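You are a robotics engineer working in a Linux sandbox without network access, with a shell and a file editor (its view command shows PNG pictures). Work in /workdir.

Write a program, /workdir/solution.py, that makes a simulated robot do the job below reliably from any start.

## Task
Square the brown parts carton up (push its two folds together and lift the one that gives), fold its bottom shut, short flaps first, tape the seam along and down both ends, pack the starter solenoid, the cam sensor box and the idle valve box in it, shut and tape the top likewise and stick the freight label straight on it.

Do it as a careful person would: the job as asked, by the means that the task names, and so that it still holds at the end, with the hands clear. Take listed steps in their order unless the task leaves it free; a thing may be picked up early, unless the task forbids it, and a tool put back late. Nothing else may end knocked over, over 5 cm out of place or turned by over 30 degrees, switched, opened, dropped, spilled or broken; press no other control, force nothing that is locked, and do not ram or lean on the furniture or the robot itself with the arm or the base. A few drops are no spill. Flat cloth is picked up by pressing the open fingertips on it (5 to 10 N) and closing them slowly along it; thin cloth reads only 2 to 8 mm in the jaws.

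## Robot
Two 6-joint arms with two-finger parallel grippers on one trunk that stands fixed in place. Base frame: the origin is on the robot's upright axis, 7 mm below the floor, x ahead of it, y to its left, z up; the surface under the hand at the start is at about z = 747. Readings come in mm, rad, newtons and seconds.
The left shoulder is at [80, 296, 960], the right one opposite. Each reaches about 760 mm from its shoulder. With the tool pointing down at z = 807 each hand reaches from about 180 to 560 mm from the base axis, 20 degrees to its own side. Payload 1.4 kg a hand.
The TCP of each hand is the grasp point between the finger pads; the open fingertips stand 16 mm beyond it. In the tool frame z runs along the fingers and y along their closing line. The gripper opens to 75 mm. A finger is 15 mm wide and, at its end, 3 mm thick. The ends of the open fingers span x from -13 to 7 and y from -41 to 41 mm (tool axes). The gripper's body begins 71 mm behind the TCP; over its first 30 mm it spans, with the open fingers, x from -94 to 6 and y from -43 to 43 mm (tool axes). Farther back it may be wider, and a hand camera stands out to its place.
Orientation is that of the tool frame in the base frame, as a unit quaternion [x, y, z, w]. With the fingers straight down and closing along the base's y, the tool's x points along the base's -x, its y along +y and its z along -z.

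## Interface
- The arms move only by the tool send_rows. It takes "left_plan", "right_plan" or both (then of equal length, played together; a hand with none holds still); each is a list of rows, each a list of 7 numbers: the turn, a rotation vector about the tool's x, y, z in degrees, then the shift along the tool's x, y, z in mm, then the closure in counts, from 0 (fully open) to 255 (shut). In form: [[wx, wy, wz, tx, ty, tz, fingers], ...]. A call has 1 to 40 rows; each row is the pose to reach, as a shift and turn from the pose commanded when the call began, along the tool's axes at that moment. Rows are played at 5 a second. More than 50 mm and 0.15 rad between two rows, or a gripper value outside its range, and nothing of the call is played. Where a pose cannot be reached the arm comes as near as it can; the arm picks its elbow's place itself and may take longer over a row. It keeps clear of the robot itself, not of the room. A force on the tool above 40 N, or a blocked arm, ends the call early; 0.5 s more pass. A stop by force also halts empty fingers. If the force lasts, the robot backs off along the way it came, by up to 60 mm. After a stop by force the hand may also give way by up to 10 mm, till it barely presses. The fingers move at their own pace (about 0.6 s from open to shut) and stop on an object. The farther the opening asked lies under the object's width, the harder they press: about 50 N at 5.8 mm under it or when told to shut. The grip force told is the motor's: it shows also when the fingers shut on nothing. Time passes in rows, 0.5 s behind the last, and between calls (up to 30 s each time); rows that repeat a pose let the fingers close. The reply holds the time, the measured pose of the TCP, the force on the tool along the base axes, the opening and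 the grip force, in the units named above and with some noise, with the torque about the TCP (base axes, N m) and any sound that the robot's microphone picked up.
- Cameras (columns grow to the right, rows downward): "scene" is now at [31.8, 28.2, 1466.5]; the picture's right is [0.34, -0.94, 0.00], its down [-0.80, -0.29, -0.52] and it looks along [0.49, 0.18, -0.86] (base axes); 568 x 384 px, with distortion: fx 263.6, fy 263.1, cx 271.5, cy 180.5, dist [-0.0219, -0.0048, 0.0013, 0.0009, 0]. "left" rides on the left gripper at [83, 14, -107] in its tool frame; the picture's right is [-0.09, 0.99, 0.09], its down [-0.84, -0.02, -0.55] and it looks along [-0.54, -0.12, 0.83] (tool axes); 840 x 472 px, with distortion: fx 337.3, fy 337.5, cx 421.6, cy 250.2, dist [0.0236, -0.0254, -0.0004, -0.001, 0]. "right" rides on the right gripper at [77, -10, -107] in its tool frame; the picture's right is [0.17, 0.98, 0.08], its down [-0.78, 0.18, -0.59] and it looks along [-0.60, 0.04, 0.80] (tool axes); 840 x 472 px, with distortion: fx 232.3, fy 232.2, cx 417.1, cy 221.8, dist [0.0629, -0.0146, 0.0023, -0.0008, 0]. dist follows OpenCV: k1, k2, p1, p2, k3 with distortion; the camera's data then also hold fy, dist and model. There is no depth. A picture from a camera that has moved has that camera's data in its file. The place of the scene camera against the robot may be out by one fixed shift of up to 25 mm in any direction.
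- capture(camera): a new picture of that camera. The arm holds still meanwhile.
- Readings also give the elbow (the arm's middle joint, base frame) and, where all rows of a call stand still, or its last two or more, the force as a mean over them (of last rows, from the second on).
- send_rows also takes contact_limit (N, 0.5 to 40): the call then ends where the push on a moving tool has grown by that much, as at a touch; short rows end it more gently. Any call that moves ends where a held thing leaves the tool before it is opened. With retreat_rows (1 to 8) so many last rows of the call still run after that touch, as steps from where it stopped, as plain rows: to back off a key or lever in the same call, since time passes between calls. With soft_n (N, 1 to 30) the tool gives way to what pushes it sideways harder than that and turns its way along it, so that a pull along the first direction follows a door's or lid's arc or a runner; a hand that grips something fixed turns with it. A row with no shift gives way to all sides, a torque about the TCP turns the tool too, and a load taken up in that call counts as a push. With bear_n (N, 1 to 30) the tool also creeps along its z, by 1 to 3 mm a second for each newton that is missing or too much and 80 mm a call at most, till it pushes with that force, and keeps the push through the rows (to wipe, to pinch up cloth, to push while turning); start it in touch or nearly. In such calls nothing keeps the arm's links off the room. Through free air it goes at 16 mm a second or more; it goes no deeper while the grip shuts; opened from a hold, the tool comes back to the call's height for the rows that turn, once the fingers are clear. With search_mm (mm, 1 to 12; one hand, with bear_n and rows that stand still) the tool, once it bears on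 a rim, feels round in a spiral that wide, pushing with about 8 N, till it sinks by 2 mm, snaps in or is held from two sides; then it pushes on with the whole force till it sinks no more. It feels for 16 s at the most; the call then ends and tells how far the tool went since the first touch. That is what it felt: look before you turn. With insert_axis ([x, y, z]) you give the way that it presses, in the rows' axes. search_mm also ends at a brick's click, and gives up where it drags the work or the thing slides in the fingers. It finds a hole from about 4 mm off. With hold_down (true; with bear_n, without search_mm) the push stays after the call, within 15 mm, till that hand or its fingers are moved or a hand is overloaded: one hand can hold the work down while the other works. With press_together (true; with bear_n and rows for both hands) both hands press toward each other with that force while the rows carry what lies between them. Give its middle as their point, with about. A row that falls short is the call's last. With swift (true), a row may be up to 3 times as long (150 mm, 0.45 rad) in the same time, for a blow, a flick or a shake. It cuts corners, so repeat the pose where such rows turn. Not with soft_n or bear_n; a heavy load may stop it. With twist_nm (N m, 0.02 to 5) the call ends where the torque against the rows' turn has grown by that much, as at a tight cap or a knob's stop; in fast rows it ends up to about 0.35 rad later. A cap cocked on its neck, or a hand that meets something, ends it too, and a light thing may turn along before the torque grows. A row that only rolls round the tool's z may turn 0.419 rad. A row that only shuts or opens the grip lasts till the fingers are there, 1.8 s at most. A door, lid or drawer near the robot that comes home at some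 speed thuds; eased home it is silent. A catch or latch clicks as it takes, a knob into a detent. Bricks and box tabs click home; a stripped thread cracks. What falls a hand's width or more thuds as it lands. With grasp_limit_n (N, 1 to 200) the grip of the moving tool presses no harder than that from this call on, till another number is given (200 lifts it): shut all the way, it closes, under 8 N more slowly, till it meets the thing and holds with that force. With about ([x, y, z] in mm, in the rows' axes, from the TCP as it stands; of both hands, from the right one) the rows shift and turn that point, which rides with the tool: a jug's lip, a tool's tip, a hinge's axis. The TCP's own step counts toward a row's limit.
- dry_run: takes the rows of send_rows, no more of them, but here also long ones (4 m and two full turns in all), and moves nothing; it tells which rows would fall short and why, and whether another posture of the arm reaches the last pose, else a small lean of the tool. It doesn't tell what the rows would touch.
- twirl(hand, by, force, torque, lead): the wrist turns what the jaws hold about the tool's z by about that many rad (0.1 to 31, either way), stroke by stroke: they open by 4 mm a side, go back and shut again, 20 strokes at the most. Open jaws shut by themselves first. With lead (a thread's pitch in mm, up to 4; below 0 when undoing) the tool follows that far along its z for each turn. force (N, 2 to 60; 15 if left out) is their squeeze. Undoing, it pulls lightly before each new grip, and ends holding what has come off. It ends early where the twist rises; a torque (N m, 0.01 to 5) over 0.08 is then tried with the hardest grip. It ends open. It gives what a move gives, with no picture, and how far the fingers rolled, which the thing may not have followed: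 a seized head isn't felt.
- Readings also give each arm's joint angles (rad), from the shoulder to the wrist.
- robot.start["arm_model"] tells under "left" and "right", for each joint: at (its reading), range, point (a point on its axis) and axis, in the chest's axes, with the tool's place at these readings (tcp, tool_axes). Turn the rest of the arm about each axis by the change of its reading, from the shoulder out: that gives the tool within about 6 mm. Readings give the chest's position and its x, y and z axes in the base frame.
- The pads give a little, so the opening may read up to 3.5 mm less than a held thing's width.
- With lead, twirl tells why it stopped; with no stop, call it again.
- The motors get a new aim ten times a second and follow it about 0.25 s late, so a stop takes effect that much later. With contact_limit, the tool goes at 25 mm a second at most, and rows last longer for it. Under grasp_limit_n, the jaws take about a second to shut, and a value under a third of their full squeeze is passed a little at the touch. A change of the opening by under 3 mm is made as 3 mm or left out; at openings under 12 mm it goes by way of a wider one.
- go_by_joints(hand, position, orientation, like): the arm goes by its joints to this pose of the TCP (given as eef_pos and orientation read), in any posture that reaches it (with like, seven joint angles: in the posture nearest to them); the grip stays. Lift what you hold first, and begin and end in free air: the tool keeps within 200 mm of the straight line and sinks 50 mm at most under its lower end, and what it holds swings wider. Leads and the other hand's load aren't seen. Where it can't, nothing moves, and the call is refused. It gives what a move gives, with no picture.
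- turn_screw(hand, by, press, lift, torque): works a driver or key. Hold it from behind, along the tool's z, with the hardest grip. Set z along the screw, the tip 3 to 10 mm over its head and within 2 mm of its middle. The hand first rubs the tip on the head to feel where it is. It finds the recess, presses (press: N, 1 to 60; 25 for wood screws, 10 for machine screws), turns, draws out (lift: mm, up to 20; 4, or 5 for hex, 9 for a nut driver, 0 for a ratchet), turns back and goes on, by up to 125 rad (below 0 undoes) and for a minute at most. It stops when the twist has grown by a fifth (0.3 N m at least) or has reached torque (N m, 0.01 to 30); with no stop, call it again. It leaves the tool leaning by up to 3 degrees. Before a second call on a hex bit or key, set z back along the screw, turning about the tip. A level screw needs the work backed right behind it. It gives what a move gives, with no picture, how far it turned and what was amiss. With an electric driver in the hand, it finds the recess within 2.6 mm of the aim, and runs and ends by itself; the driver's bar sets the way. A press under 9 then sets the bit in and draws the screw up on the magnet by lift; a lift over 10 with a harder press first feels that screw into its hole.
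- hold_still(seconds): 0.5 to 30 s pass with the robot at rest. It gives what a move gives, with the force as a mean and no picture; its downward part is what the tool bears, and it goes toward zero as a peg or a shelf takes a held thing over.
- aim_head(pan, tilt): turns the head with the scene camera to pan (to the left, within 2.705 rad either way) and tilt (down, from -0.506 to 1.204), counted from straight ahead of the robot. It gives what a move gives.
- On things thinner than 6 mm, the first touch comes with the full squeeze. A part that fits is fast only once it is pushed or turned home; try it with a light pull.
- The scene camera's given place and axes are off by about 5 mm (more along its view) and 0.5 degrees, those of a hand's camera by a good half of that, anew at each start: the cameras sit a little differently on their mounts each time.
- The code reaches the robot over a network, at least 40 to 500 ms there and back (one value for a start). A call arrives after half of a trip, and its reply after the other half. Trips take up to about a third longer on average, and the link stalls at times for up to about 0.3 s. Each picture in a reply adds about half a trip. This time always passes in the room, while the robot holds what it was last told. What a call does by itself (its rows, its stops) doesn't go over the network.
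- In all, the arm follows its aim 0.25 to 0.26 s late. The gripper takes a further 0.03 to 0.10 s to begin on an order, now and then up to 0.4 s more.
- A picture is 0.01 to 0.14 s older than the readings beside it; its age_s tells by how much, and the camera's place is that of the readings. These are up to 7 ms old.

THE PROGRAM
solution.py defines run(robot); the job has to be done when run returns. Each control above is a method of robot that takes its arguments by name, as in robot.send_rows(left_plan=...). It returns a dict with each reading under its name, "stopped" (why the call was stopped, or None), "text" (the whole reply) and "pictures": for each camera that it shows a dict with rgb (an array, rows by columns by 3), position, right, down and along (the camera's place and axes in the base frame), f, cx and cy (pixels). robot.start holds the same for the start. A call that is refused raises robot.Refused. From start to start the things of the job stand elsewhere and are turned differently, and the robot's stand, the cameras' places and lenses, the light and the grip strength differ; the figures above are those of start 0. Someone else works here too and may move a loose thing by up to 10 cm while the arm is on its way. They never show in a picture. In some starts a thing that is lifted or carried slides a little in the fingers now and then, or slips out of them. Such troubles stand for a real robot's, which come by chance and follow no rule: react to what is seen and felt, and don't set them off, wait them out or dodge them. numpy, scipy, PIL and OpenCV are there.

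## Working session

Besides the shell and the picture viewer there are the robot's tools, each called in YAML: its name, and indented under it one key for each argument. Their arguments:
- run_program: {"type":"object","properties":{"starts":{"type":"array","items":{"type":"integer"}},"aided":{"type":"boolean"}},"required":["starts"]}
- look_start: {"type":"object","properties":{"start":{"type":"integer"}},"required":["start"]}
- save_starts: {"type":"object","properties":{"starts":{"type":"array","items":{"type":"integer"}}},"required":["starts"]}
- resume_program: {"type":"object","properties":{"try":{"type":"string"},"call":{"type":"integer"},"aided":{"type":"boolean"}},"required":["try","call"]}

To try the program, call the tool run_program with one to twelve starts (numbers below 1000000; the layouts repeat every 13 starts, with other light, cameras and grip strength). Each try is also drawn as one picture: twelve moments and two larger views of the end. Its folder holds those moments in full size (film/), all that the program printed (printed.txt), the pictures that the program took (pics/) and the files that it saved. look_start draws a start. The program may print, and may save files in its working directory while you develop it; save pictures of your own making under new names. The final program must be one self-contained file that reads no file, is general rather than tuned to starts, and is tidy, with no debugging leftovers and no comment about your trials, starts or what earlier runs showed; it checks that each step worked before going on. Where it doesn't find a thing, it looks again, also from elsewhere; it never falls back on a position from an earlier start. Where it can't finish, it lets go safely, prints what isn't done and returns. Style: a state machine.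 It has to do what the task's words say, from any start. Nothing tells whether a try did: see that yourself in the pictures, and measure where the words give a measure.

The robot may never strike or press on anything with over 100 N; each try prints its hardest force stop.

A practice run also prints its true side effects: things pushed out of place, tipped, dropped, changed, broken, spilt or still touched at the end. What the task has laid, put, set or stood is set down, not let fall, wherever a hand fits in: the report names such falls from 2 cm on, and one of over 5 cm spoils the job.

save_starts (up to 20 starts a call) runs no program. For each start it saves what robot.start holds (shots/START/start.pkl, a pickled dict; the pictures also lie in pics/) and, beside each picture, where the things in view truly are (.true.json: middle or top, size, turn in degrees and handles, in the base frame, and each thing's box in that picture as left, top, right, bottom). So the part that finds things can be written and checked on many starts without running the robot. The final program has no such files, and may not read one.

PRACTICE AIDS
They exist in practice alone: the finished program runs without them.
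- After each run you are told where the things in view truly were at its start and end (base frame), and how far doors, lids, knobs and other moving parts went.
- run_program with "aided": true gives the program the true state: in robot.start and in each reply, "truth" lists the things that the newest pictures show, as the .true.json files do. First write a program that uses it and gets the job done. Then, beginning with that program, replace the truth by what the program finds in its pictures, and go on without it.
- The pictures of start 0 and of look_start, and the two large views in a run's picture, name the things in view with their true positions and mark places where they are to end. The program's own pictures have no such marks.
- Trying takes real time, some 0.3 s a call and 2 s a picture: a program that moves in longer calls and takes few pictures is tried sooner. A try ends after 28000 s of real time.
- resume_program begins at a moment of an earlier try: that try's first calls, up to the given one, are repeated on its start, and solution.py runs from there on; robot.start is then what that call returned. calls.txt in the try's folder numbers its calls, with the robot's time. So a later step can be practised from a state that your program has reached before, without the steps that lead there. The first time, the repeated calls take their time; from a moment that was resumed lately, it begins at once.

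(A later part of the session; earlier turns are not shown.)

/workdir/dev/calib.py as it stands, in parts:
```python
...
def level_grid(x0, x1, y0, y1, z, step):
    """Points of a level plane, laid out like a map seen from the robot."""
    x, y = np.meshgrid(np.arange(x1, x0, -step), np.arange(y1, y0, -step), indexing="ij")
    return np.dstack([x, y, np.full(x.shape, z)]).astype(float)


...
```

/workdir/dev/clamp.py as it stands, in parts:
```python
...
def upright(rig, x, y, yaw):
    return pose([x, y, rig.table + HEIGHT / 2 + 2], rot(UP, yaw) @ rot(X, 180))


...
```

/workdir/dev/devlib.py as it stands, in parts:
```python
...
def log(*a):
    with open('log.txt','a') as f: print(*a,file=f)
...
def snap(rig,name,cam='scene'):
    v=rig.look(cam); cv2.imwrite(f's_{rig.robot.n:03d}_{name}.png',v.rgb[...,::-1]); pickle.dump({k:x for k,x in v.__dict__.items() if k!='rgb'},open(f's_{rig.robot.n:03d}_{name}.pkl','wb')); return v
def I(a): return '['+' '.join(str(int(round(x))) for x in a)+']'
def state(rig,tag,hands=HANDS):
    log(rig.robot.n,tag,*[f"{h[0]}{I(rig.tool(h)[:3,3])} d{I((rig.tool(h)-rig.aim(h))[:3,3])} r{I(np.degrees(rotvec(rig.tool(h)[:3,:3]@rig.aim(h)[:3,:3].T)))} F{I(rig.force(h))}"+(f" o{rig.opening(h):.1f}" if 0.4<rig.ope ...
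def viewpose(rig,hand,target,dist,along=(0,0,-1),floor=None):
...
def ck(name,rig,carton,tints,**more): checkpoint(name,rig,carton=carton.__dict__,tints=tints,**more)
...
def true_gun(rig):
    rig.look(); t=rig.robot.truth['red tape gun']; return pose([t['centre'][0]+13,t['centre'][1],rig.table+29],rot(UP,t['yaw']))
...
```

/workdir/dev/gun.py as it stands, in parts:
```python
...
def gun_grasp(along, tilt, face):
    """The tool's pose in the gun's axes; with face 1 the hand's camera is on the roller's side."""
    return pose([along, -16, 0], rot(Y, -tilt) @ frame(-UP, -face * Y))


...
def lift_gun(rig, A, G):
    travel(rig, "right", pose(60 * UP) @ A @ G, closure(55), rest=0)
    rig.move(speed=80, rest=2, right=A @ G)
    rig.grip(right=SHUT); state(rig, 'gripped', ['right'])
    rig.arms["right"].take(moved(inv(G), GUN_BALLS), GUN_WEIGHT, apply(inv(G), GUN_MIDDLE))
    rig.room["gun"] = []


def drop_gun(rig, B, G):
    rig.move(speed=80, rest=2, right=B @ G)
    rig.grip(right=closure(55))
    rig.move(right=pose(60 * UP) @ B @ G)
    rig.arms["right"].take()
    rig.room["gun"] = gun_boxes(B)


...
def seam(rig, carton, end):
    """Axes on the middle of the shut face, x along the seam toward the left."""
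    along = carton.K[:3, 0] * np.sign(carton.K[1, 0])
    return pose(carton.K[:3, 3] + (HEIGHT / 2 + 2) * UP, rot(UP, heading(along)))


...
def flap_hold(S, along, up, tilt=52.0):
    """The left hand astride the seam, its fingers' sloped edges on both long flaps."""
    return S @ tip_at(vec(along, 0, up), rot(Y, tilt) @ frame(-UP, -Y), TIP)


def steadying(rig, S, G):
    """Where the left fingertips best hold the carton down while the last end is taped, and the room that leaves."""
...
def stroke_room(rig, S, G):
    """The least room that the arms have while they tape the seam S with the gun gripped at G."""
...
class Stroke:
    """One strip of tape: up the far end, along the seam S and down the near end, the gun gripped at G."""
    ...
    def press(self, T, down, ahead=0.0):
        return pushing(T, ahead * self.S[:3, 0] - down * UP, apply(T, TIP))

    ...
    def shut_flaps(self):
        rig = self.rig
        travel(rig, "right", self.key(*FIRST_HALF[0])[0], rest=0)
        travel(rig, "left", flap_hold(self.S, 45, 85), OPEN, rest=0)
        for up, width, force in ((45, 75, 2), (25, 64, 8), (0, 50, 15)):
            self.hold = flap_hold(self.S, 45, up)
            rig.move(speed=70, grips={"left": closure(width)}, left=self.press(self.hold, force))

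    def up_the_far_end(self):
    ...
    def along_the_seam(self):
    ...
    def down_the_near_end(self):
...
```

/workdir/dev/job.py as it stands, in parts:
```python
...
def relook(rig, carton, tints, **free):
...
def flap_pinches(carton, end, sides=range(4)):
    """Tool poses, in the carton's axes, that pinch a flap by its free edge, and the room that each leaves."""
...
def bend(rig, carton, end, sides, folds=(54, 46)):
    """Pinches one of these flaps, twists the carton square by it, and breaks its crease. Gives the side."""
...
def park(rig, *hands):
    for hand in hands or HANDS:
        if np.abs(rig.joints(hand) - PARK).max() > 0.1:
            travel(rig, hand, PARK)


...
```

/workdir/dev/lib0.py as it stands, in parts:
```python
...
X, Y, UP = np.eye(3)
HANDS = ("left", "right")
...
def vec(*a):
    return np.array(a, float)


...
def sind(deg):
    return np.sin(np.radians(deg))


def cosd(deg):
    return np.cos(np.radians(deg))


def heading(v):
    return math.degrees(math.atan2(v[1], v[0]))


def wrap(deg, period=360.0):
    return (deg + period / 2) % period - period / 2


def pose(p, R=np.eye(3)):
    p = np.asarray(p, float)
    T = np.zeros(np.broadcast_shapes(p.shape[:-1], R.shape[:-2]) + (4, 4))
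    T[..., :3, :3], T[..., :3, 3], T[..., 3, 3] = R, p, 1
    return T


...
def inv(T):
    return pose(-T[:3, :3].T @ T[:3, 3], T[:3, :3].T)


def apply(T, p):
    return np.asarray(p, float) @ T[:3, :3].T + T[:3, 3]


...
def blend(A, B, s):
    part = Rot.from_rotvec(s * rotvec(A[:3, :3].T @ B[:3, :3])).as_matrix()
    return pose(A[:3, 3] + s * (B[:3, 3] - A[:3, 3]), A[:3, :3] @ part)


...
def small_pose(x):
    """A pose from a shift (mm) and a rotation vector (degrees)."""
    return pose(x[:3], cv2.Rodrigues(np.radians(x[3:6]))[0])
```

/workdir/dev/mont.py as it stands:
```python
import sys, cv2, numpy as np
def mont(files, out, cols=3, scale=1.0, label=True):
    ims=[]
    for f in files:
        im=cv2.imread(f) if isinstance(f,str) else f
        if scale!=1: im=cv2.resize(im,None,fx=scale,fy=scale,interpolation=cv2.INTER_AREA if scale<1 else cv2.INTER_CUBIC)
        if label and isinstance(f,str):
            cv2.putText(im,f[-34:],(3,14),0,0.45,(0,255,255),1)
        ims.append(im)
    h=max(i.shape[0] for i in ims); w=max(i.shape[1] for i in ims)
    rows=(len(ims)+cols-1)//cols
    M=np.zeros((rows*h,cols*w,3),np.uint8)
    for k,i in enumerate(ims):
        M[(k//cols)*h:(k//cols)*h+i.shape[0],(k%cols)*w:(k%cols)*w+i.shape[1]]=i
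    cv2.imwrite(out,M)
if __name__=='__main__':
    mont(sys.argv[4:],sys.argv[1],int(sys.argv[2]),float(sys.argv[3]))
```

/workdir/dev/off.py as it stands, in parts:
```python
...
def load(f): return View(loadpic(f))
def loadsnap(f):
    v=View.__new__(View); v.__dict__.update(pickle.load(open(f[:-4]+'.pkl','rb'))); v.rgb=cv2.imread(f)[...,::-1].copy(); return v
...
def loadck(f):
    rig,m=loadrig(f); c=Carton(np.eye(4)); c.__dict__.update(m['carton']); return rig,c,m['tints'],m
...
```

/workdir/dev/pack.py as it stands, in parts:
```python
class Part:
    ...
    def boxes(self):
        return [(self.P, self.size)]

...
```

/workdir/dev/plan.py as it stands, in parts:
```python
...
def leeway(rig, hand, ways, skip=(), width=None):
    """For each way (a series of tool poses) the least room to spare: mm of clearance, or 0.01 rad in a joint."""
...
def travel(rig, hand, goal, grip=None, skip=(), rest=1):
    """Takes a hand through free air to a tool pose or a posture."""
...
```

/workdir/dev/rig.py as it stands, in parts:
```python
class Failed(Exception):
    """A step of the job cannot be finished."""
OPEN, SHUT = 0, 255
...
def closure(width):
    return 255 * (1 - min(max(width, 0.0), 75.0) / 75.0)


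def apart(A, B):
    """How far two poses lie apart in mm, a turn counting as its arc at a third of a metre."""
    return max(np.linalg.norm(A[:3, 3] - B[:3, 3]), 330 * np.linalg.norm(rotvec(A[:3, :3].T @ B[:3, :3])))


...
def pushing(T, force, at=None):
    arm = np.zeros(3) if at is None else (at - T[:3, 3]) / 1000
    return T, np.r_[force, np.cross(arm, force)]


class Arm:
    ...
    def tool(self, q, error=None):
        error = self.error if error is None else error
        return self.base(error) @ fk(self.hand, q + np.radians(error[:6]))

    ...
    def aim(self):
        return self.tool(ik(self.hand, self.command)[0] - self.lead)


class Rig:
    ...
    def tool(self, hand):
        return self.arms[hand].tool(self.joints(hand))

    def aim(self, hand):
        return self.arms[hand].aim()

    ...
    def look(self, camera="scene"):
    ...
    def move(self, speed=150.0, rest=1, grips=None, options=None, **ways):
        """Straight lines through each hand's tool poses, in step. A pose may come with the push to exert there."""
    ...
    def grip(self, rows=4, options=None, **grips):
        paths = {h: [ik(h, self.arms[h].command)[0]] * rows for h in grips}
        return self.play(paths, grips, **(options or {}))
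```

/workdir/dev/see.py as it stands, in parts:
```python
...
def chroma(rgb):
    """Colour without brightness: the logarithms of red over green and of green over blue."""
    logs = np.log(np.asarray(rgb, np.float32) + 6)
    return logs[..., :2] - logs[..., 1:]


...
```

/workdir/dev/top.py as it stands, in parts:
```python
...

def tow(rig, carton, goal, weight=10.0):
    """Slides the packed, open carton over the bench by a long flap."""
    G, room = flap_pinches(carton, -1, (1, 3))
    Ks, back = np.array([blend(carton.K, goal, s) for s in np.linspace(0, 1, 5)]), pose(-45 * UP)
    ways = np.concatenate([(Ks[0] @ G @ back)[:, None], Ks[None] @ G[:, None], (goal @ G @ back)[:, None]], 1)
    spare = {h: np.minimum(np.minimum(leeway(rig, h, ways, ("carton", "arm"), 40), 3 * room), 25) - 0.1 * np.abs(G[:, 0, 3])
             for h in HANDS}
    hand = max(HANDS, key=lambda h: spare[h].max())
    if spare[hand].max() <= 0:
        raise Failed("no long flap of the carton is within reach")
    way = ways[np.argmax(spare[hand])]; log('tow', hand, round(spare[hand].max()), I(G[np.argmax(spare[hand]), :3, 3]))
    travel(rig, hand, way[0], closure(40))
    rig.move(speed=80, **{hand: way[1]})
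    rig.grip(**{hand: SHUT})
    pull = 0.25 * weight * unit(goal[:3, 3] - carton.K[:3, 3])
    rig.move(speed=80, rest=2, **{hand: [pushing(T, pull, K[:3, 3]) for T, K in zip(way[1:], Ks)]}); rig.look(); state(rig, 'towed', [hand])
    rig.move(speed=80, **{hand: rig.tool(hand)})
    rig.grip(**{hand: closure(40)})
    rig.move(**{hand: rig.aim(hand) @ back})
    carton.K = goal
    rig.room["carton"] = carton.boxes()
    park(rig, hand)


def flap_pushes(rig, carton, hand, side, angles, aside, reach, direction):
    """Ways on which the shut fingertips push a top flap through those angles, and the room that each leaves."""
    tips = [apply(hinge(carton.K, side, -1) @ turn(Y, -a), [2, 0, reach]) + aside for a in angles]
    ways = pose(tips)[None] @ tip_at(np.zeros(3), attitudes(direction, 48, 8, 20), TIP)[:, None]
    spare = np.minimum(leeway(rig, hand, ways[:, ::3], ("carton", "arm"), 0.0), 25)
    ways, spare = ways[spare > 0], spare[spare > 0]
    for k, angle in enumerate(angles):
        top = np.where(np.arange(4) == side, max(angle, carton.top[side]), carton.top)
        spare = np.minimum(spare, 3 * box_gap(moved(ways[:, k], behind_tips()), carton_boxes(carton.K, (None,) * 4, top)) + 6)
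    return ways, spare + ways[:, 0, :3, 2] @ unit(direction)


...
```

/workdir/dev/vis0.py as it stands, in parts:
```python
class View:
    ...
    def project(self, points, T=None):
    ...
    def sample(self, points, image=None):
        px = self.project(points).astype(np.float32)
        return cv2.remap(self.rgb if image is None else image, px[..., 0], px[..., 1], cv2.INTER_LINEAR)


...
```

View /tmp/m.jpg

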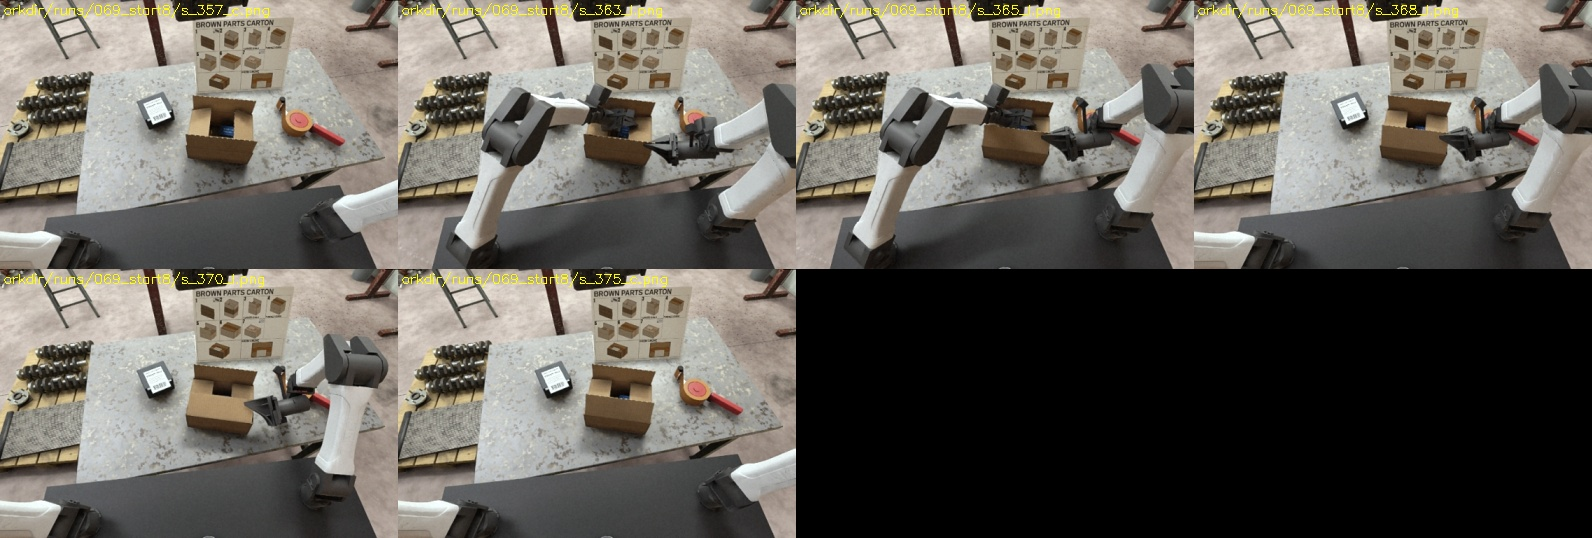

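```bash
cd /workdir; python3 - <<'E'
s=open('dev/top.py').read()
a=s.index('def tow('); b=s.index('def flap_pushes(')
s=s[:a]+'''def sliding(K, goal, weight):
    """The force and the moment that it takes to slide a carton of that weight from K toward the goal."""
    twist = np.r_[(goal - K)[:2, 3], 75 * math.radians(wrap(heading(goal[:3, 0]) - heading(K[:3, 0])))]
    twist *= 0.25 * weight / max(np.linalg.norm(twist), 8)
    return vec(*twist[:2], 0), 0.075 * twist[2] * UP


def tow(rig, carton, goal, tints, weight=10.0):
    """Slides the packed, open carton by an unfolded long flap, as far toward the goal as one grip allows."""
    G, room = flap_pinches(carton, -1, [side for side in (1, 3) if carton.top[side] < 15])
    back, best = pose(-45 * UP), (0,)
    for share in (1, 0.7, 0.45, 0.25):
        Ks = np.array([blend(carton.K, goal, s) for s in np.linspace(0, share, 5)])
        ways = np.concatenate([(Ks[0] @ G @ back)[:, None], Ks[None] @ G[:, None], (Ks[-1] @ G @ back)[:, None]], 1)
        for hand in HANDS:
            spare = np.minimum(np.minimum(leeway(rig, hand, ways, ("carton", "arm"), 40), 3 * room), 25)
            spare *= share * (1 - np.abs(G[:, 0, 3]) / 250)
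            best = max(best, (spare.max(), hand, G[np.argmax(spare)], Ks[-1]), key=lambda b: b[0])
    if not best[0]:
        raise Failed("no long flap of the carton is within reach")
    _, hand, G, goal = best; log('tow', hand, round(best[0]), I(G[:3, 3]), G[:3, 2], I(goal[:2, 3]), round(heading(goal[:3, 0])))
    travel(rig, hand, carton.K @ G @ back, closure(40))
    rig.move(speed=80, **{hand: carton.K @ G})
    rig.grip(**{hand: SHUT})
    force, moment = sliding(carton.K, goal, weight)
    keys = [pushing(K @ G, force, K[:3, 3]) for K in (blend(carton.K, goal, s) for s in np.linspace(0, 1, 5))]
    rig.move(speed=80, rest=2, **{hand: [(T, load + np.r_[0, 0, 0, moment]) for T, load in keys]}); rig.look(); state(rig, 'towed', [hand])
    rig.move(speed=80, **{hand: rig.tool(hand)})
    rig.grip(**{hand: closure(40)})
    rig.move(**{hand: rig.aim(hand) @ back})
    carton.K = goal
    rig.room["carton"] = carton.boxes()
    park(rig, hand)


'''+s[b:]
open('dev/top.py','w').write(s)
E
cat > dev/e40.py <<'E'
def main(robot):
    rig,c,tints,m=back(robot); keep={k:m[k] for k in 'ABG'}; G=m['G']; B=m['B']
    goal=upright(rig,500,-100,-40)
    for k in range(4):
        if apart(c.K,goal)<22: break
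        tow(rig,c,goal,tints); relook(rig,c,tints,top=(0,5,0,5))
    bend(rig,c,-1,[3],(78,70,62)); relook(rig,c,tints,top=(0,5,0,5)); ck('toplong',rig,c,tints,**keep)
    S=seam(rig,c,-1); log('room',I(stroke_room(rig,S,G)),steadying(rig,S,G)[1])
    B=true_gun(rig); G0=gun_grasp(-32,8,1); snap(rig,'gun')
    travel(rig,'right',pose(60*UP)@B@G0,closure(55),rest=3); snap(rig,'gun','right')
    lift_gun(rig,B,G0); rig.move(right=pose(80*UP)@B@G0,rest=3); snap(rig,'held','right'); ck('topgun',rig,c,tints,**{**keep,'B':B})
    st=Stroke(rig,S,G); st.shut_flaps(); c.top[:]=90; rig.room['carton']=c.boxes(); snap(rig,'s'); state(rig,'shut')
    st.up_the_far_end(); snap(rig,'s'); st.along_the_seam(); snap(rig,'s'); st.down_the_near_end(); log('broken',st.broken)
    travel(rig,'right',pose(50*UP)@B@G0); drop_gun(rig,B,G0)
    travel(rig,'right',viewpose(rig,'right',apply(S,[-135,0,-20]),300,S[:3,:3]@vec(.6,-.4,-.7)),OPEN,rest=3); snap(rig,'w','right')
    park(rig); relook(rig,c,tints)
    ck('toptaped',rig,c,tints,**{**keep,'B':B})
E
./b dev/e40.py runs/069_start8/ck_latched.pkl >/dev/null; head -20 /tmp/fake/log.txt; tail -2 /tmp/fake/log.txt
```

```text
tow right 6 [-3 -82 -116] [-0.8  0.   0.6] [444 -102] -90
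seen [444 -102 787] -90 moved [0 0 0] 88 [90 90 90 90] [86 34 86 0] 1.0 
tow left 22 [-30 -82 -116] [0.9 0.  0.5] [500 -100] -40
seen [500 -100 787] -40 moved [0 0 0] 88 [90 90 90 90] [86 34 86 0] 1.0 
bend left 3 70 12 [ 0.8 -0.6 -0.2]
seen [500 -100 787] -40 moved [0 0 0] 88 [90 90 90 90] [86 34 86 36] 1.0 
checkpoint toplong 406
room [20 12 67 29] 22.228380700941216
checkpoint topgun 415
422 [-165 -48 12] [-165 0 -48] [45 0 3] ['rip']
423 [-130 -48 12 5] [-130 0 -48] [45 0 3] ['rip']
424 [-130 -25 12 5] [-130 0 -25] [45 0 3] ['rip']
425 [-130 0 12 5] [-130 0 0] [45 0 3] ['rip']
426 [-134 0 12] [-134 0 0] [47 0 3] ['rip']
427 [-109 30 35] [-109 0 30] [45 0 0] ['rip']
429 [-107 22 35] [-107 0 22] [45 0 0] ['rip']
430 [-108 26 35] [-108 0 26] [45 0 0] ['rip']
431 [-108 12 35 0 6] [-108 0 13] [45 0 0] ['rip']
432 [-75 12 35 1 8] [-75 0 13] [45 0 0] ['rip']
435 [85 12 45 1 8] [85 0 12] [719 -328 149] ['rip']
seen [500 -100 787] -40 moved [0 0 0] 88 [90 90 90 90] [90 90 90 90] 1.0 
checkpoint toptaped 453
```

resume_program:
  try: "069_start8"
  call: 375
  aided: true

```text
start 8: the program ran to its end; ended at 978 s after 48 calls; force stops 0; side effects: wj carton left top is still touched; wj carton back top is still touched; wj tape gun is still touched; picture: runs/070_start8/film.png
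truly, at the start (base frame, mm): brown parts carton middle [378.0, -123.0, 734.0], turned -96.0 degrees; starter solenoid middle [320.0, 281.0, 756.0], turned 68.0 degrees; brown parts carton inside top [334.0, -118.0, 816.0], turned -96.0 degrees; cam sensor box middle [309.0, 148.0, 752.0], turned 46.0 degrees; idle valve box middle [412.0, 137.0, 757.0], turned 110.0 degrees; freight label middle [549.0, 137.0, 808.0], turned -69.0 degrees; brown parts carton left wall middle [382.0, -88.0, 741.0], turned to 2.0 degrees (shut 90.0, open 0.0); brown parts carton front bottom flap middle [287.0, -113.0, 734.0], turned to 0.0 degrees (shut 90.0, open 0.0); brown parts carton left bottom flap middle [295.0, -79.0, 741.0], turned to 0.0 degrees (shut 90.0, open 0.0); brown parts carton back wall middle [362.0, -282.0, 744.0], turned to 178.0 degrees (shut 90.0, open 0.0); brown parts carton front top flap middle [469.0, -132.0, 734.0], turned to 0.0 degrees (shut 90.0, open 0.0); brown parts carton left top flap middle [469.0, -97.0, 741.0], turned to 0.0 degrees (shut 90.0, open 0.0); brown parts carton back bottom flap middle [271.0, -272.0, 744.0], turned to 0.0 degrees (shut 90.0, open 0.0); brown parts carton back top flap middle [453.0, -291.0, 744.0], turned to 0.0 degrees (shut 90.0, open 0.0); label feeder middle [574.0, 146.0, 770.0], turned -69.0 degrees; red tape gun middle [470.0, -464.0, 761.0], turned -20.0 degrees
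truly, at the end (base frame, mm): brown parts carton middle [531.0, -52.0, 785.0], turned -43.0 degrees; brown parts carton left top flap middle [420.0, -59.0, 832.0], turned to 90.0 degrees (shut 90.0, open 0.0); brown parts carton back top flap middle [447.0, -141.0, 835.0], turned to 90.3 degrees (shut 90.0, open 0.0); red tape gun middle [589.0, -213.0, 939.0], turned -41.0 degrees; brown parts carton front top flap middle [515.0, -69.0, 868.0], turned to 36.0 degrees (shut 90.0, open 0.0); brown parts carton left wall middle [390.0, -31.0, 785.0], turned to 89.9 degrees (shut 90.0, open 0.0); brown parts carton back wall middle [419.0, -171.0, 785.0], turned to 90.1 degrees (shut 90.0, open 0.0); brown parts carton left bottom flap middle [420.0, -59.0, 738.0], turned to 89.7 degrees (shut 90.0, open 0.0); brown parts carton right top flap middle [530.0, -164.0, 832.0], turned to 90.0 degrees (shut 90.0, open 0.0); brown parts carton right wall middle [560.0, -192.0, 785.0], turned to 89.9 degrees (shut 90.0, open 0.0); leaflet middle [776.0, -247.0, 865.0], turned -92.0 degrees
truly, parts that move: brown parts carton left wall turns from 90 (shut) to 0 (open) degrees: 2 at the start, 2 to 89.9 on the way, 89.9 at the end; brown parts carton front bottom flap turns from 90 (shut) to 0 (open) degrees: 0 at the start, 0 to 90 on the way, 90 at the end; brown parts carton left bottom flap turns from 90 (shut) to 0 (open) degrees: 0 at the start, 0 to 89.7 on the way, 89.7 at the end; brown parts carton back wall turns from 90 (shut) to 0 (open) degrees: 178 at the start, 90.1 to 178 on the way, 90.1 at the end; brown parts carton front top flap turns from 90 (shut) to 0 (open) degrees: 0 at the start, -2.1 to 71 on the way, 36 at the end; brown parts carton left top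 flap turns from 90 (shut) to 0 (open) degrees: 0 at the start, 0 to 113.1 on the way, 90 at the end; brown parts carton back bottom flap turns from 90 (shut) to 0 (open) degrees: 0 at the start, 0 to 90 on the way, 90 at the end; brown parts carton back top flap turns from 90 (shut) to 0 (open) degrees: 0 at the start, -0.8 to 90.3 on the way, 90.3 at the end
```

```bash
cd /workdir; ./last 4 0.7
```

```text
/workdir/runs/070_start8
tow right 6 [-3 -82 -116] [-0.8  0.   0.6] [444 -102] -90
380 towed r[535 -100 905] d[9 -1 2] r[0 -3 0] F[-1 -1 -1] o2.6 W=89.8 bb=90 fb=90 bt=29 lt=84 rt=85 |[ 522 -102  785] y-91 t90
seen [454 -101 787] -93 moved [11 2 0] 88 [90 90 90 90] [86 34 86 0] 0.93  |[ 522 -102  785] y-91 t90
tow left 11 [-84 -82 -116] [0.9 0.  0.5] [500 -100] -40
390 towed l[485 10 898] d[-4 -7 -5] r[-1 0 -2] F[0 -1 0] o2.6 W=89.8 bb=90 rb=90 bt=29 lt=84 rt=85 |[528 -50 786] y-44 t90
seen [484 -111 787] -41 moved [-16 -11 0] 88 [90 90 90 90] [86 30 86 -3] 0.74  |[527 -50 785] y-44 t90
bend left 3 70 14 [ 0.7 -0.6 -0.3]
398 pinched l[464 19 903] d[-1 1 -2] r[1 0 0] F[-1 2 0] o2.6 W=89.9 bb=90 rb=90 bt=29 ft=-2 lt=84 rt=85 |[526 -51 785] y-42 t90
400 bent l[421 -31 859] d[-2 3 -2] r[1 0 0] F[-2 3 7] o2.6 W=89.9 bb=90 lb=90 rb=90 bt=29 ft=71 lt=89 rt=88 |[526 -52 785] y-42 t90
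seen [486 -116 787] -40 moved [2 -4 0] 88 [90 90 90 90] [86 29 86 36] 0.78  |[527 -54 785] y-42 t90
checkpoint toplong 406
room [15 12 66 27] 22.228380700941216
413 gripped r[442 -505 766] d[2 -1 3] r[0 -1 0] F[0 0 1] o21.8 W=89.9 fb=90 lb=90 rb=90 bt=29 lt=86 rt=86 |[527 -54 785] y-42 t90
checkpoint topgun 415
421 shut l[436 -85 850] d[-6 -6 2] r[-2 1 0] F[0 -1 15] o49.6 r[611 -218 971] d[-1 2 2] r[0 0 0] F[-1 0 -5] o21.8 W=89.9 lb=90 bt=90 ft=36 lt=90 rt=90 |[531 -52 785] y-43 t90
422 [-165 -48 12] [-162 -1 -46] [40 10 1] []
423 [-130 -48 12 5] [-128 1 -47] [37 10 2] []
up_the_far_end:raise Failed("the tape does not stick to the far end") < main:st.up_the_far_end(); snap(rig,'s'); st.along_the_seam(); snap(rig,'s') Failed('the tape does not stick to the far end')
```

View /tmp/m.jpg

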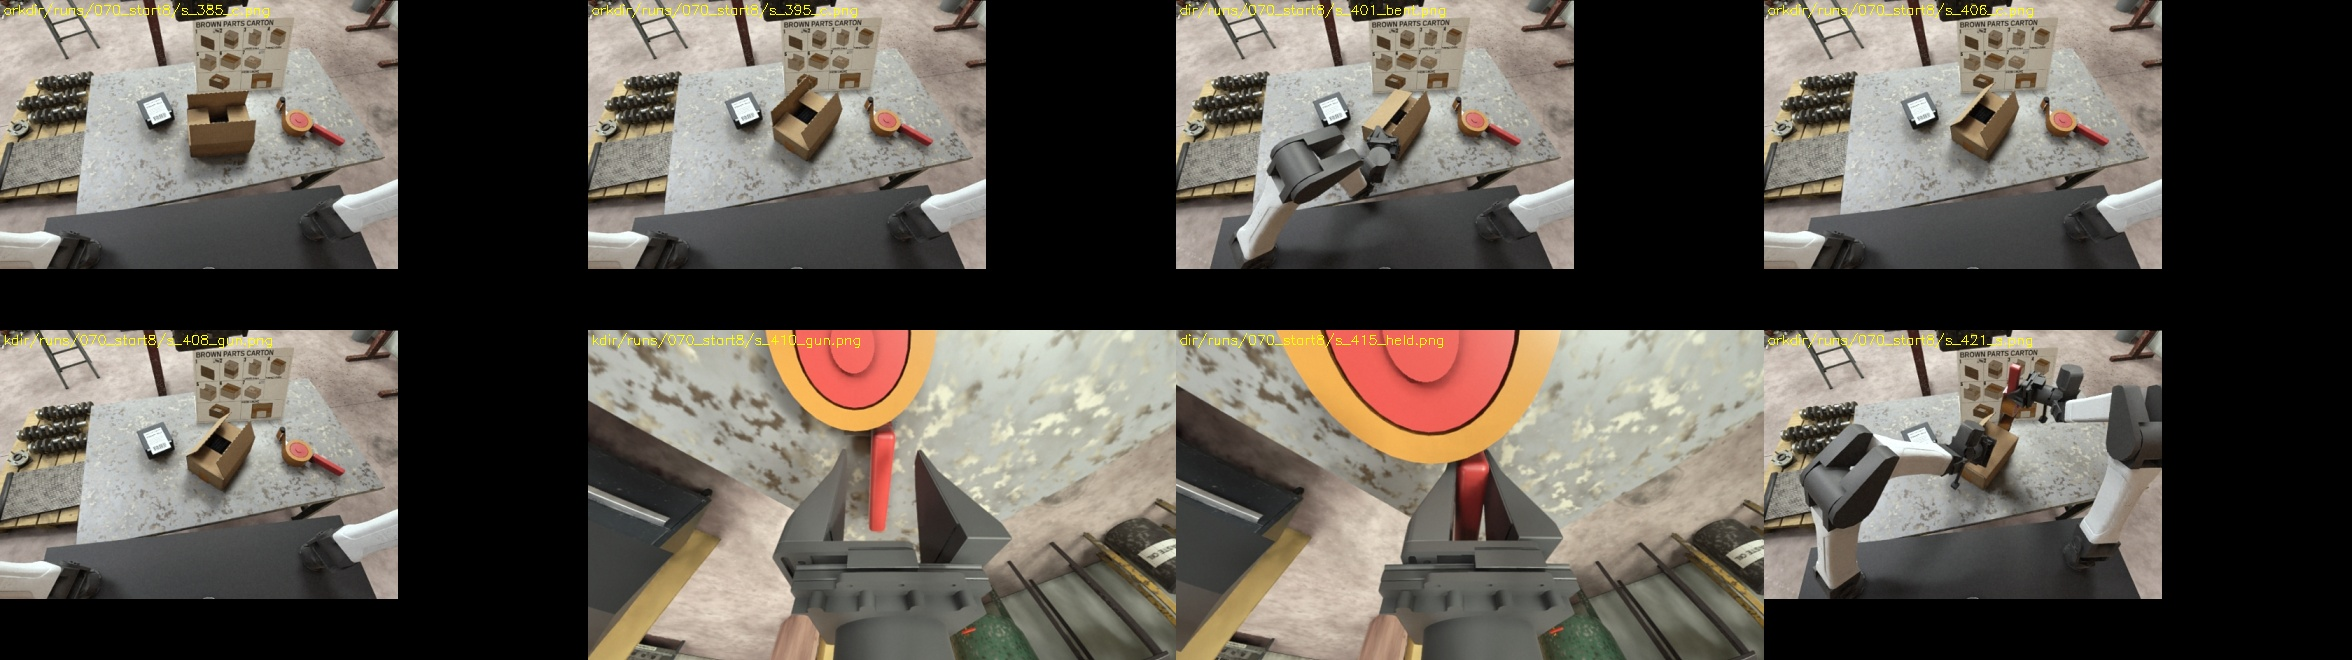

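```bash
cd /workdir; ls shots | tr '\n' ' '; ls shots/3 shots/3/pics; ls runs/*/s_*_held.png runs/*/s_*_gun.png; cat > /tmp/t2.py <<'E'
exec(open('/workdir/dev/off.py').read())
np.set_printoptions(precision=2)
for s in sorted(map(int,os.listdir('shots'))):
    f=f'shots/{s}/pics/000_scene.png'; v=load(f); T={t['name']:t for t in (lambda d:d if isinstance(d,list) else d['things'])(json.load(open(f[:-4]+'.true.json')))}
    out=[s]
    def at(p): return np.median(chroma(v.sample(np.array(p)[None,None]+np.dstack([*np.mgrid[-4:5:2,-4:5:2],np.zeros((5,5))]))).reshape(-1,2),0)
    b=np.median(chroma(v.sample(level_grid(250,700,-400,400,740,10))).reshape(-1,2),0); out+=['bench',b]
    c=chroma(cv2.GaussianBlur(v.rgb,(0,0),.7))-b
    for k,key in (('red tape gun',lambda c:c[:,0]),('red tape gun',lambda c:c[:,1]),('cam sensor box',lambda c:-c.sum(1)),('idle valve box',lambda c:c[:,1]),('starter solenoid',lambda c:c[:,1])):
        if k in T and 'box' in T[k]:
            l,t,r,bt=map(int,T[k]['box']); cc=c[max(t,0):bt,max(l,0):r].reshape(-1,2)
            if len(cc)>100: out+=[k[:3],np.median(cc[np.argsort(-key(cc))[:len(cc)//5]],0)]
    print(*out)
E
python3 /tmp/t2.py | head -24; head -c 600 shots/3/pics/000_scene.true.json
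```

```text
0 1 10 11 12 13 14 15 16 18 19 2 20 21 22 23 24 25 26 27 28 29 3 30 31 32 33 4 5 6 7 8 9 shots/3:
pics
start.pkl

shots/3/pics:
000_left.json
000_left.png
000_left.true.json
000_right.json
000_right.png
000_right.true.json
000_scene.json
000_scene.png
000_scene.true.json
runs/035_start8/s_194_gun.png
runs/036_start8/s_215_gun.png
runs/036_start8/s_220_held.png
runs/049_start8/s_197_held.png
runs/066_start8/s_265_held.png
runs/066_start8/s_279_held.png
runs/066_start8/s_293_held.png
runs/070_start8/s_408_gun.png
runs/070_start8/s_410_gun.png
runs/070_start8/s_415_held.png
0 bench [ 0.07 -0.03] cam [-0.22 -0.26] idl [0.25 0.78] sta [0.11 0.32]
1 bench [0.03 0.09] cam [-0.25 -0.26] idl [0.34 0.93] sta [0.1  0.27]
2 bench [-0.04  0.11] red [0.32 0.1 ] red [0.29 0.24] cam [-0.3  -0.49] idl [0.19 0.85] sta [0.1  0.28]
3 bench [0.05 0.07] cam [-0.25 -0.34] idl [0.19 0.71] sta [0.09 0.26]
4 bench [0.06 0.07] cam [-0.3  -0.33] idl [0.24 0.89] sta [0.08 0.22]
5 bench [-0.03  0.11] idl [0.16 0.71] sta [0.06 0.23]
6 bench [-0.01  0.11] idl [0.24 0.89] sta [0.08 0.19]
7 bench [0.01 0.03] cam [-0.26 -0.36] idl [0.17 0.93] sta [0.13 0.32]
8 bench [0.   0.04] red [ 0.63 -0.  ] red [0.34 0.37] cam [-0.36 -0.36] idl [0.28 0.74] sta [0.04 0.26]
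9 bench [0.05 0.07] cam [-0.28 -0.3 ] idl [0.27 0.66] sta [0.06 0.21]
10 bench [ 0.04 -0.04] cam [-0.28 -0.37] idl [0.17 0.88] sta [0.08 0.29]
11 bench [0.11 0.02] cam [-0.27 -0.32] idl [0.23 0.57] sta [0.07 0.24]
12 bench [-0.02  0.06] cam [-0.24 -0.33] idl [0.17 0.85] sta [0.08 0.27]
13 bench [-0.04  0.05] cam [-0.17 -0.23] idl [0.2  0.73] sta [0.11 0.31]
14 bench [0.07 0.07] red [0.59 0.03] red [0.28 0.34] cam [-0.19 -0.22] idl [0.24 0.83] sta [0.07 0.24]
15 bench [0.03 0.15] red [0.14 0.03] red [0.1  0.05] cam [-0.22 -0.39] idl [0.18 0.76] sta [0.1  0.21]
16 bench [0.01 0.02] red [0.48 0.17] red [0.38 0.71] cam [-0.24 -0.32] idl [0.15 0.57] sta [0.12 0.3 ]
18 bench [0.08 0.05] cam [-0.22 -0.32] idl [0.17 0.69] sta [0.12 0.25]
19 bench [-0.02  0.15] idl [0.22 0.71] sta [0.08 0.16]
20 bench [-0.01  0.13] red [0.62 0.08] red [0.33 0.43] cam [-0.32 -0.37] idl [0.2  0.91] sta [0.14 0.32]
21 bench [0.02 0.08] cam [-0.32 -0.29] idl [0.29 0.77] sta [0.06 0.21]
22 bench [0.02 0.11] cam [-0.27 -0.38] idl [0.23 0.82] sta [0.06 0.26]
23 bench [0.05 0.03] cam [-0.3  -0.47] idl [0.17 1.22] sta [0.09 0.34]
24 bench [0.06 0.03] cam [-0.24 -0.4 ] idl [0.21 0.71] sta [0.06 0.21]
{"time_s": 0.0, "things": [{"name": "brown parts carton", "centre": [473.0, -12.0, 749.0], "size": [230.0, 101.0, 4.0], "yaw": -85.0, "tilt": 0, "foot_top_z": [747.0, 750.0]}, {"name": "starter solenoid", "centre": [269.0, 169.0, 771.0], "size": [96.0, 49.0, 49.0], "yaw": -92.0, "tilt": 0, "foot_top_z": [747.0, 795.0], "box": [256, 232, 295, 264]}, {"name": "brown parts carton inside", "top": [429.0, -16.0, 830.0], "size": [218.0, 148.0], "yaw": -85.0}, {"name": "cam sensor box", "centre": [403.0, 209.0, 767.0], "size": [102.0, 46.0, 41.0], "yaw": -46.0, "tilt": 0, "foot_top_z": [747.0, 788.0]
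```

```bash
cd /workdir; cat > /tmp/t2.py <<'E'
exec(open('/workdir/dev/off.py').read())
np.set_printoptions(precision=2)
rig,c,tints,m=loadck('/workdir/runs/070_start8/ck_topgun.pkl')
arm=rig.arms['right']; M=arm.mount@small_pose(arm.error[12:])
def circ(r,z): a=np.arange(0,360,3.); return np.column_stack([43.5+r*cosd(a),10.5+r*sind(a),z+0*a])
ims=[]
for f,A in (('runs/049_start8/s_197_held.png',None),('runs/070_start8/s_415_held.png',None),('runs/070_start8/s_410_gun.png',m['B'])):
    v=loadsnap(f)
    if A is None: A=v.T@inv(M)@inv(m['G'])
    im=v.rgb[...,::-1].copy()
    for r,z in ((38,25),(54.5,24)):
        for p in v.project(apply(A,circ(r,z))): cv2.circle(im,tuple(np.round(p).astype(int).tolist()),1,(255,255,0),-1)
    cv2.imwrite(f'/tmp/g{len(ims)}.png',im[:300,100:620]); ims.append(f'/tmp/g{len(ims)}.png')
    ch=chroma(v.rgb); print([ch[y,365 if A is not m['B'] else 385] for y in (90,125,170)])
E
python3 /tmp/t2.py; python3 dev/mont.py /tmp/m.jpg 3 1 /tmp/g0.png /tmp/g1.png /tmp/g2.png
```

```text
[array([0.86, 0.09], dtype=float32), array([0.87, 0.09], dtype=float32), array([0.3 , 0.69], dtype=float32)]
[array([0.86, 0.09], dtype=float32), array([0.87, 0.09], dtype=float32), array([0.3 , 0.69], dtype=float32)]
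[array([0.84, 0.09], dtype=float32), array([0.3, 0.7], dtype=float32), array([0.19, 0.25], dtype=float32)]
```

View /tmp/m.jpg

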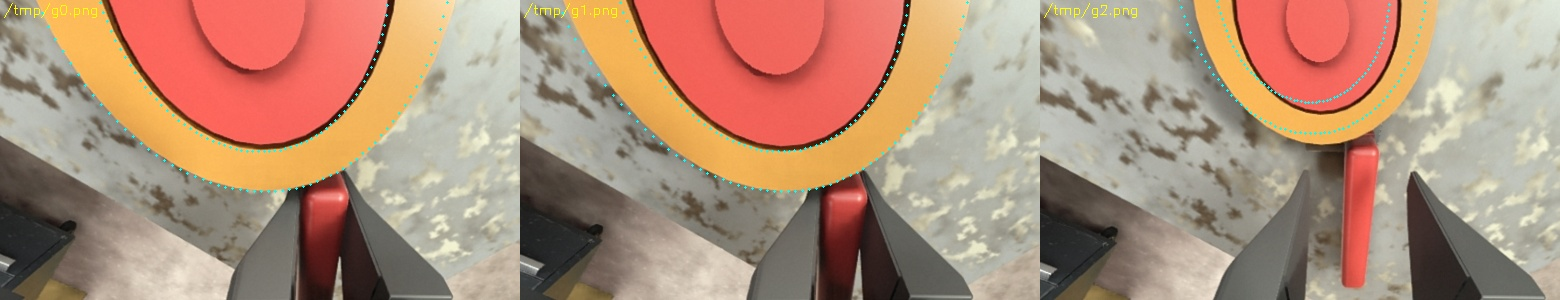

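```bash
cd /workdir; python3 - <<'E'
s=open('dev/gun.py').read()
old=s[s.index("        travel(rig, \"left\", flap_hold(self.S, 45, 85), OPEN, rest=0)"):s.index("        for up, width, force in ((45, 75, 2)")]
new='''        travel(rig, "left", flap_hold(self.S, 45, 90), OPEN, rest=0)
        rig.move(speed=90, left=[self.press(flap_hold(self.S @ pose(aside * share * Y), 45, up), force) for aside in (20, -20)
                                 for share, up, force in ((1, 90, 0), (1, 60, 1), (0.6, 35, 6), (0, 4, 12), (0, 35, 0), (0, 90, 0))])
'''
s=s.replace(old,new); open('dev/gun.py','w').write(s)
E
cat > dev/e41.py <<'E'
def main(robot):
    rig,c,tints,m=back(robot); keep={k:m[k] for k in 'ABG'}; G=m['G']; B=m['B']; G0=gun_grasp(-32,8,1)
    S=seam(rig,c,-1)
    st=Stroke(rig,S,G); st.shut_flaps(); c.top[:]=90; rig.room['carton']=c.boxes(); snap(rig,'s'); state(rig,'shut')
    st.up_the_far_end(); snap(rig,'s'); st.along_the_seam(); snap(rig,'s'); st.down_the_near_end(); log('broken',st.broken)
    travel(rig,'right',pose(50*UP)@B@G0); drop_gun(rig,B,G0)
    travel(rig,'right',viewpose(rig,'right',apply(S,[-135,0,-20]),300,S[:3,:3]@vec(.6,-.4,-.7)),OPEN,rest=3); snap(rig,'w','right')
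    park(rig); relook(rig,c,tints)
    ck('toptaped',rig,c,tints,**{**keep,'B':B})
E
./b dev/e41.py runs/070_start8/ck_topgun.pkl | tail -1
```

```text
checkpoint toptaped 455 110.0 s
```

resume_program:
  try: "070_start8"
  call: 415
  aided: true

```text
start 8: the program ran to its end; ended at 989 s after 10 calls; force stops 0; side effects: wj carton front top is still touched; wj tape gun is still touched; picture: runs/071_start8/film.png
truly, at the start (base frame, mm): brown parts carton middle [378.0, -123.0, 734.0], turned -96.0 degrees; starter solenoid middle [320.0, 281.0, 756.0], turned 68.0 degrees; brown parts carton inside top [334.0, -118.0, 816.0], turned -96.0 degrees; cam sensor box middle [309.0, 148.0, 752.0], turned 46.0 degrees; idle valve box middle [412.0, 137.0, 757.0], turned 110.0 degrees; freight label middle [549.0, 137.0, 808.0], turned -69.0 degrees; brown parts carton left wall middle [382.0, -88.0, 741.0], turned to 2.0 degrees (shut 90.0, open 0.0); brown parts carton front bottom flap middle [287.0, -113.0, 734.0], turned to 0.0 degrees (shut 90.0, open 0.0); brown parts carton left bottom flap middle [295.0, -79.0, 741.0], turned to 0.0 degrees (shut 90.0, open 0.0); brown parts carton back wall middle [362.0, -282.0, 744.0], turned to 178.0 degrees (shut 90.0, open 0.0); brown parts carton front top flap middle [469.0, -132.0, 734.0], turned to 0.0 degrees (shut 90.0, open 0.0); brown parts carton left top flap middle [469.0, -97.0, 741.0], turned to 0.0 degrees (shut 90.0, open 0.0); brown parts carton back bottom flap middle [271.0, -272.0, 744.0], turned to 0.0 degrees (shut 90.0, open 0.0); brown parts carton back top flap middle [453.0, -291.0, 744.0], turned to 0.0 degrees (shut 90.0, open 0.0); label feeder middle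 [574.0, 146.0, 770.0], turned -69.0 degrees; red tape gun middle [470.0, -464.0, 761.0], turned -20.0 degrees
truly, at the end (base frame, mm): freight label middle [549.0, 137.0, 808.0], turned -69.0 degrees; brown parts carton left top flap middle [395.0, -75.0, 832.0], turned to 88.9 degrees (shut 90.0, open 0.0); brown parts carton front top flap middle [481.0, -86.0, 846.0], turned to 75.5 degrees (shut 90.0, open 0.0); red tape gun middle [585.0, -207.0, 936.0], turned -40.0 degrees; brown parts carton back top flap middle [423.0, -166.0, 867.0], turned to 38.6 degrees (shut 90.0, open 0.0); brown parts carton left wall middle [362.0, -51.0, 785.0], turned to 89.9 degrees (shut 90.0, open 0.0); brown parts carton right top flap middle [517.0, -165.0, 832.0], turned to 88.8 degrees (shut 90.0, open 0.0); brown parts carton back wall middle [407.0, -186.0, 785.0], turned to 90.1 degrees (shut 90.0, open 0.0); brown parts carton right bottom flap middle [517.0, -165.0, 738.0], turned to 89.7 degrees (shut 90.0, open 0.0); leaflet middle [776.0, -247.0, 865.0], turned -92.0 degrees; label feeder middle [574.0, 146.0, 770.0], turned -69.0 degrees
truly, parts that move: brown parts carton left wall turns from 90 (shut) to 0 (open) degrees: 2 at the start, 2 to 89.9 on the way, 89.9 at the end; brown parts carton front bottom flap turns from 90 (shut) to 0 (open) degrees: 0 at the start, 0 to 90 on the way, 90 at the end; brown parts carton left bottom flap turns from 90 (shut) to 0 (open) degrees: 0 at the start, 0 to 0 on the way, 0 at the end; brown parts carton back wall turns from 90 (shut) to 0 (open) degrees: 178 at the start, 90.1 to 178 on the way, 90.1 at the end; brown parts carton front top flap turns from 90 (shut) to 0 (open) degrees: 0 at the start, -2.1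 to 75.5 on the way, 75.5 at the end; brown parts carton left top flap turns from 90 (shut) to 0 (open) degrees: 0 at the start, 0 to 88.9 on the way, 88.9 at the end; brown parts carton back bottom flap turns from 90 (shut) to 0 (open) degrees: 0 at the start, 0 to 0 on the way, 0 at the end; brown parts carton back top flap turns from 90 (shut) to 0 (open) degrees: 0 at the start, 0 to 38.6 on the way, 38.6 at the end
```

```bash
cd /workdir; ./last 3 0.8
```

```text
/workdir/runs/071_start8
423 shut l[445 -64 856] d[3 15 8] r[5 -2 1] F[-8 5 21] o51.3 r[612 -219 972] d[0 1 4] r[1 0 0] F[1 0 -5] o21.8 W=89.9 rb=90 bt=39 ft=74 lt=89 rt=89
424 [-165 -48 12] [-163 -2 -44] [51 -14 6] []
425 [-130 -48 12 5] [-120 -1 -50] [49 -14 7] []
up_the_far_end:raise Failed("the tape does not stick to the far end") < main:st.up_the_far_end(); snap(rig,'s'); st.along_the_seam(); snap(rig,'s') Failed('the tape does not stick to the far end')
```

View /tmp/m.jpg

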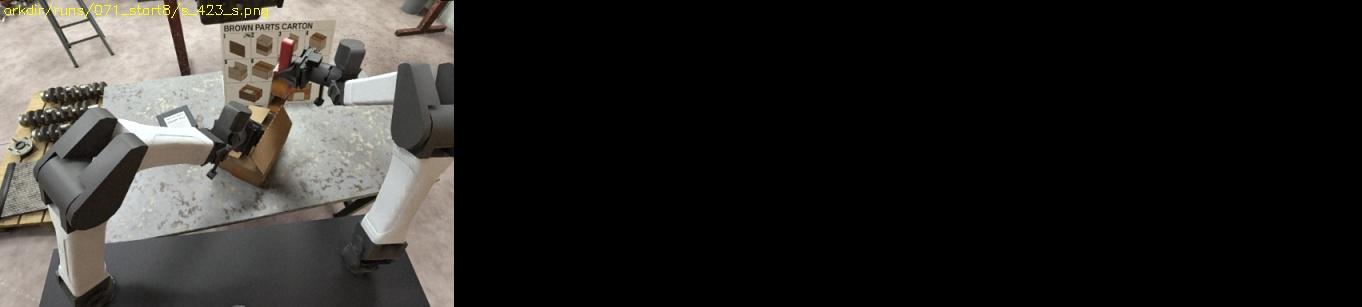

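```bash
cd /workdir; ls runs/071_start8/film; tail -12 runs/071_start8/calls.txt | cut -c1-150; python3 -c "
import cv2,glob;print(cv2.imread(sorted(glob.glob('runs/071_start8/film/*'))[0]).shape)"; python3 dev/mont.py /tmp/m.jpg 4 0.6 runs/071_start8/film/*
```

```text
00_869s.png
01_869s.png
02_914s.png
03_914s.png
04_914s.png
05_966s.png
06_966s.png
07_983s.png
08_983s.png
09_983s.png
10_989s.png
11_989s.png
414 953.3 s send_rows
415 953.5 s capture
416 961.0 s send_rows
417 966.5 s send_rows
418 972.0 s send_rows
419 977.2 s send_rows
420 979.1 s send_rows
421 981.0 s send_rows
422 982.9 s send_rows
423 983.0 s capture
424 986.0 s send_rows
425 988.7 s send_rows
(400, 640, 3)
```

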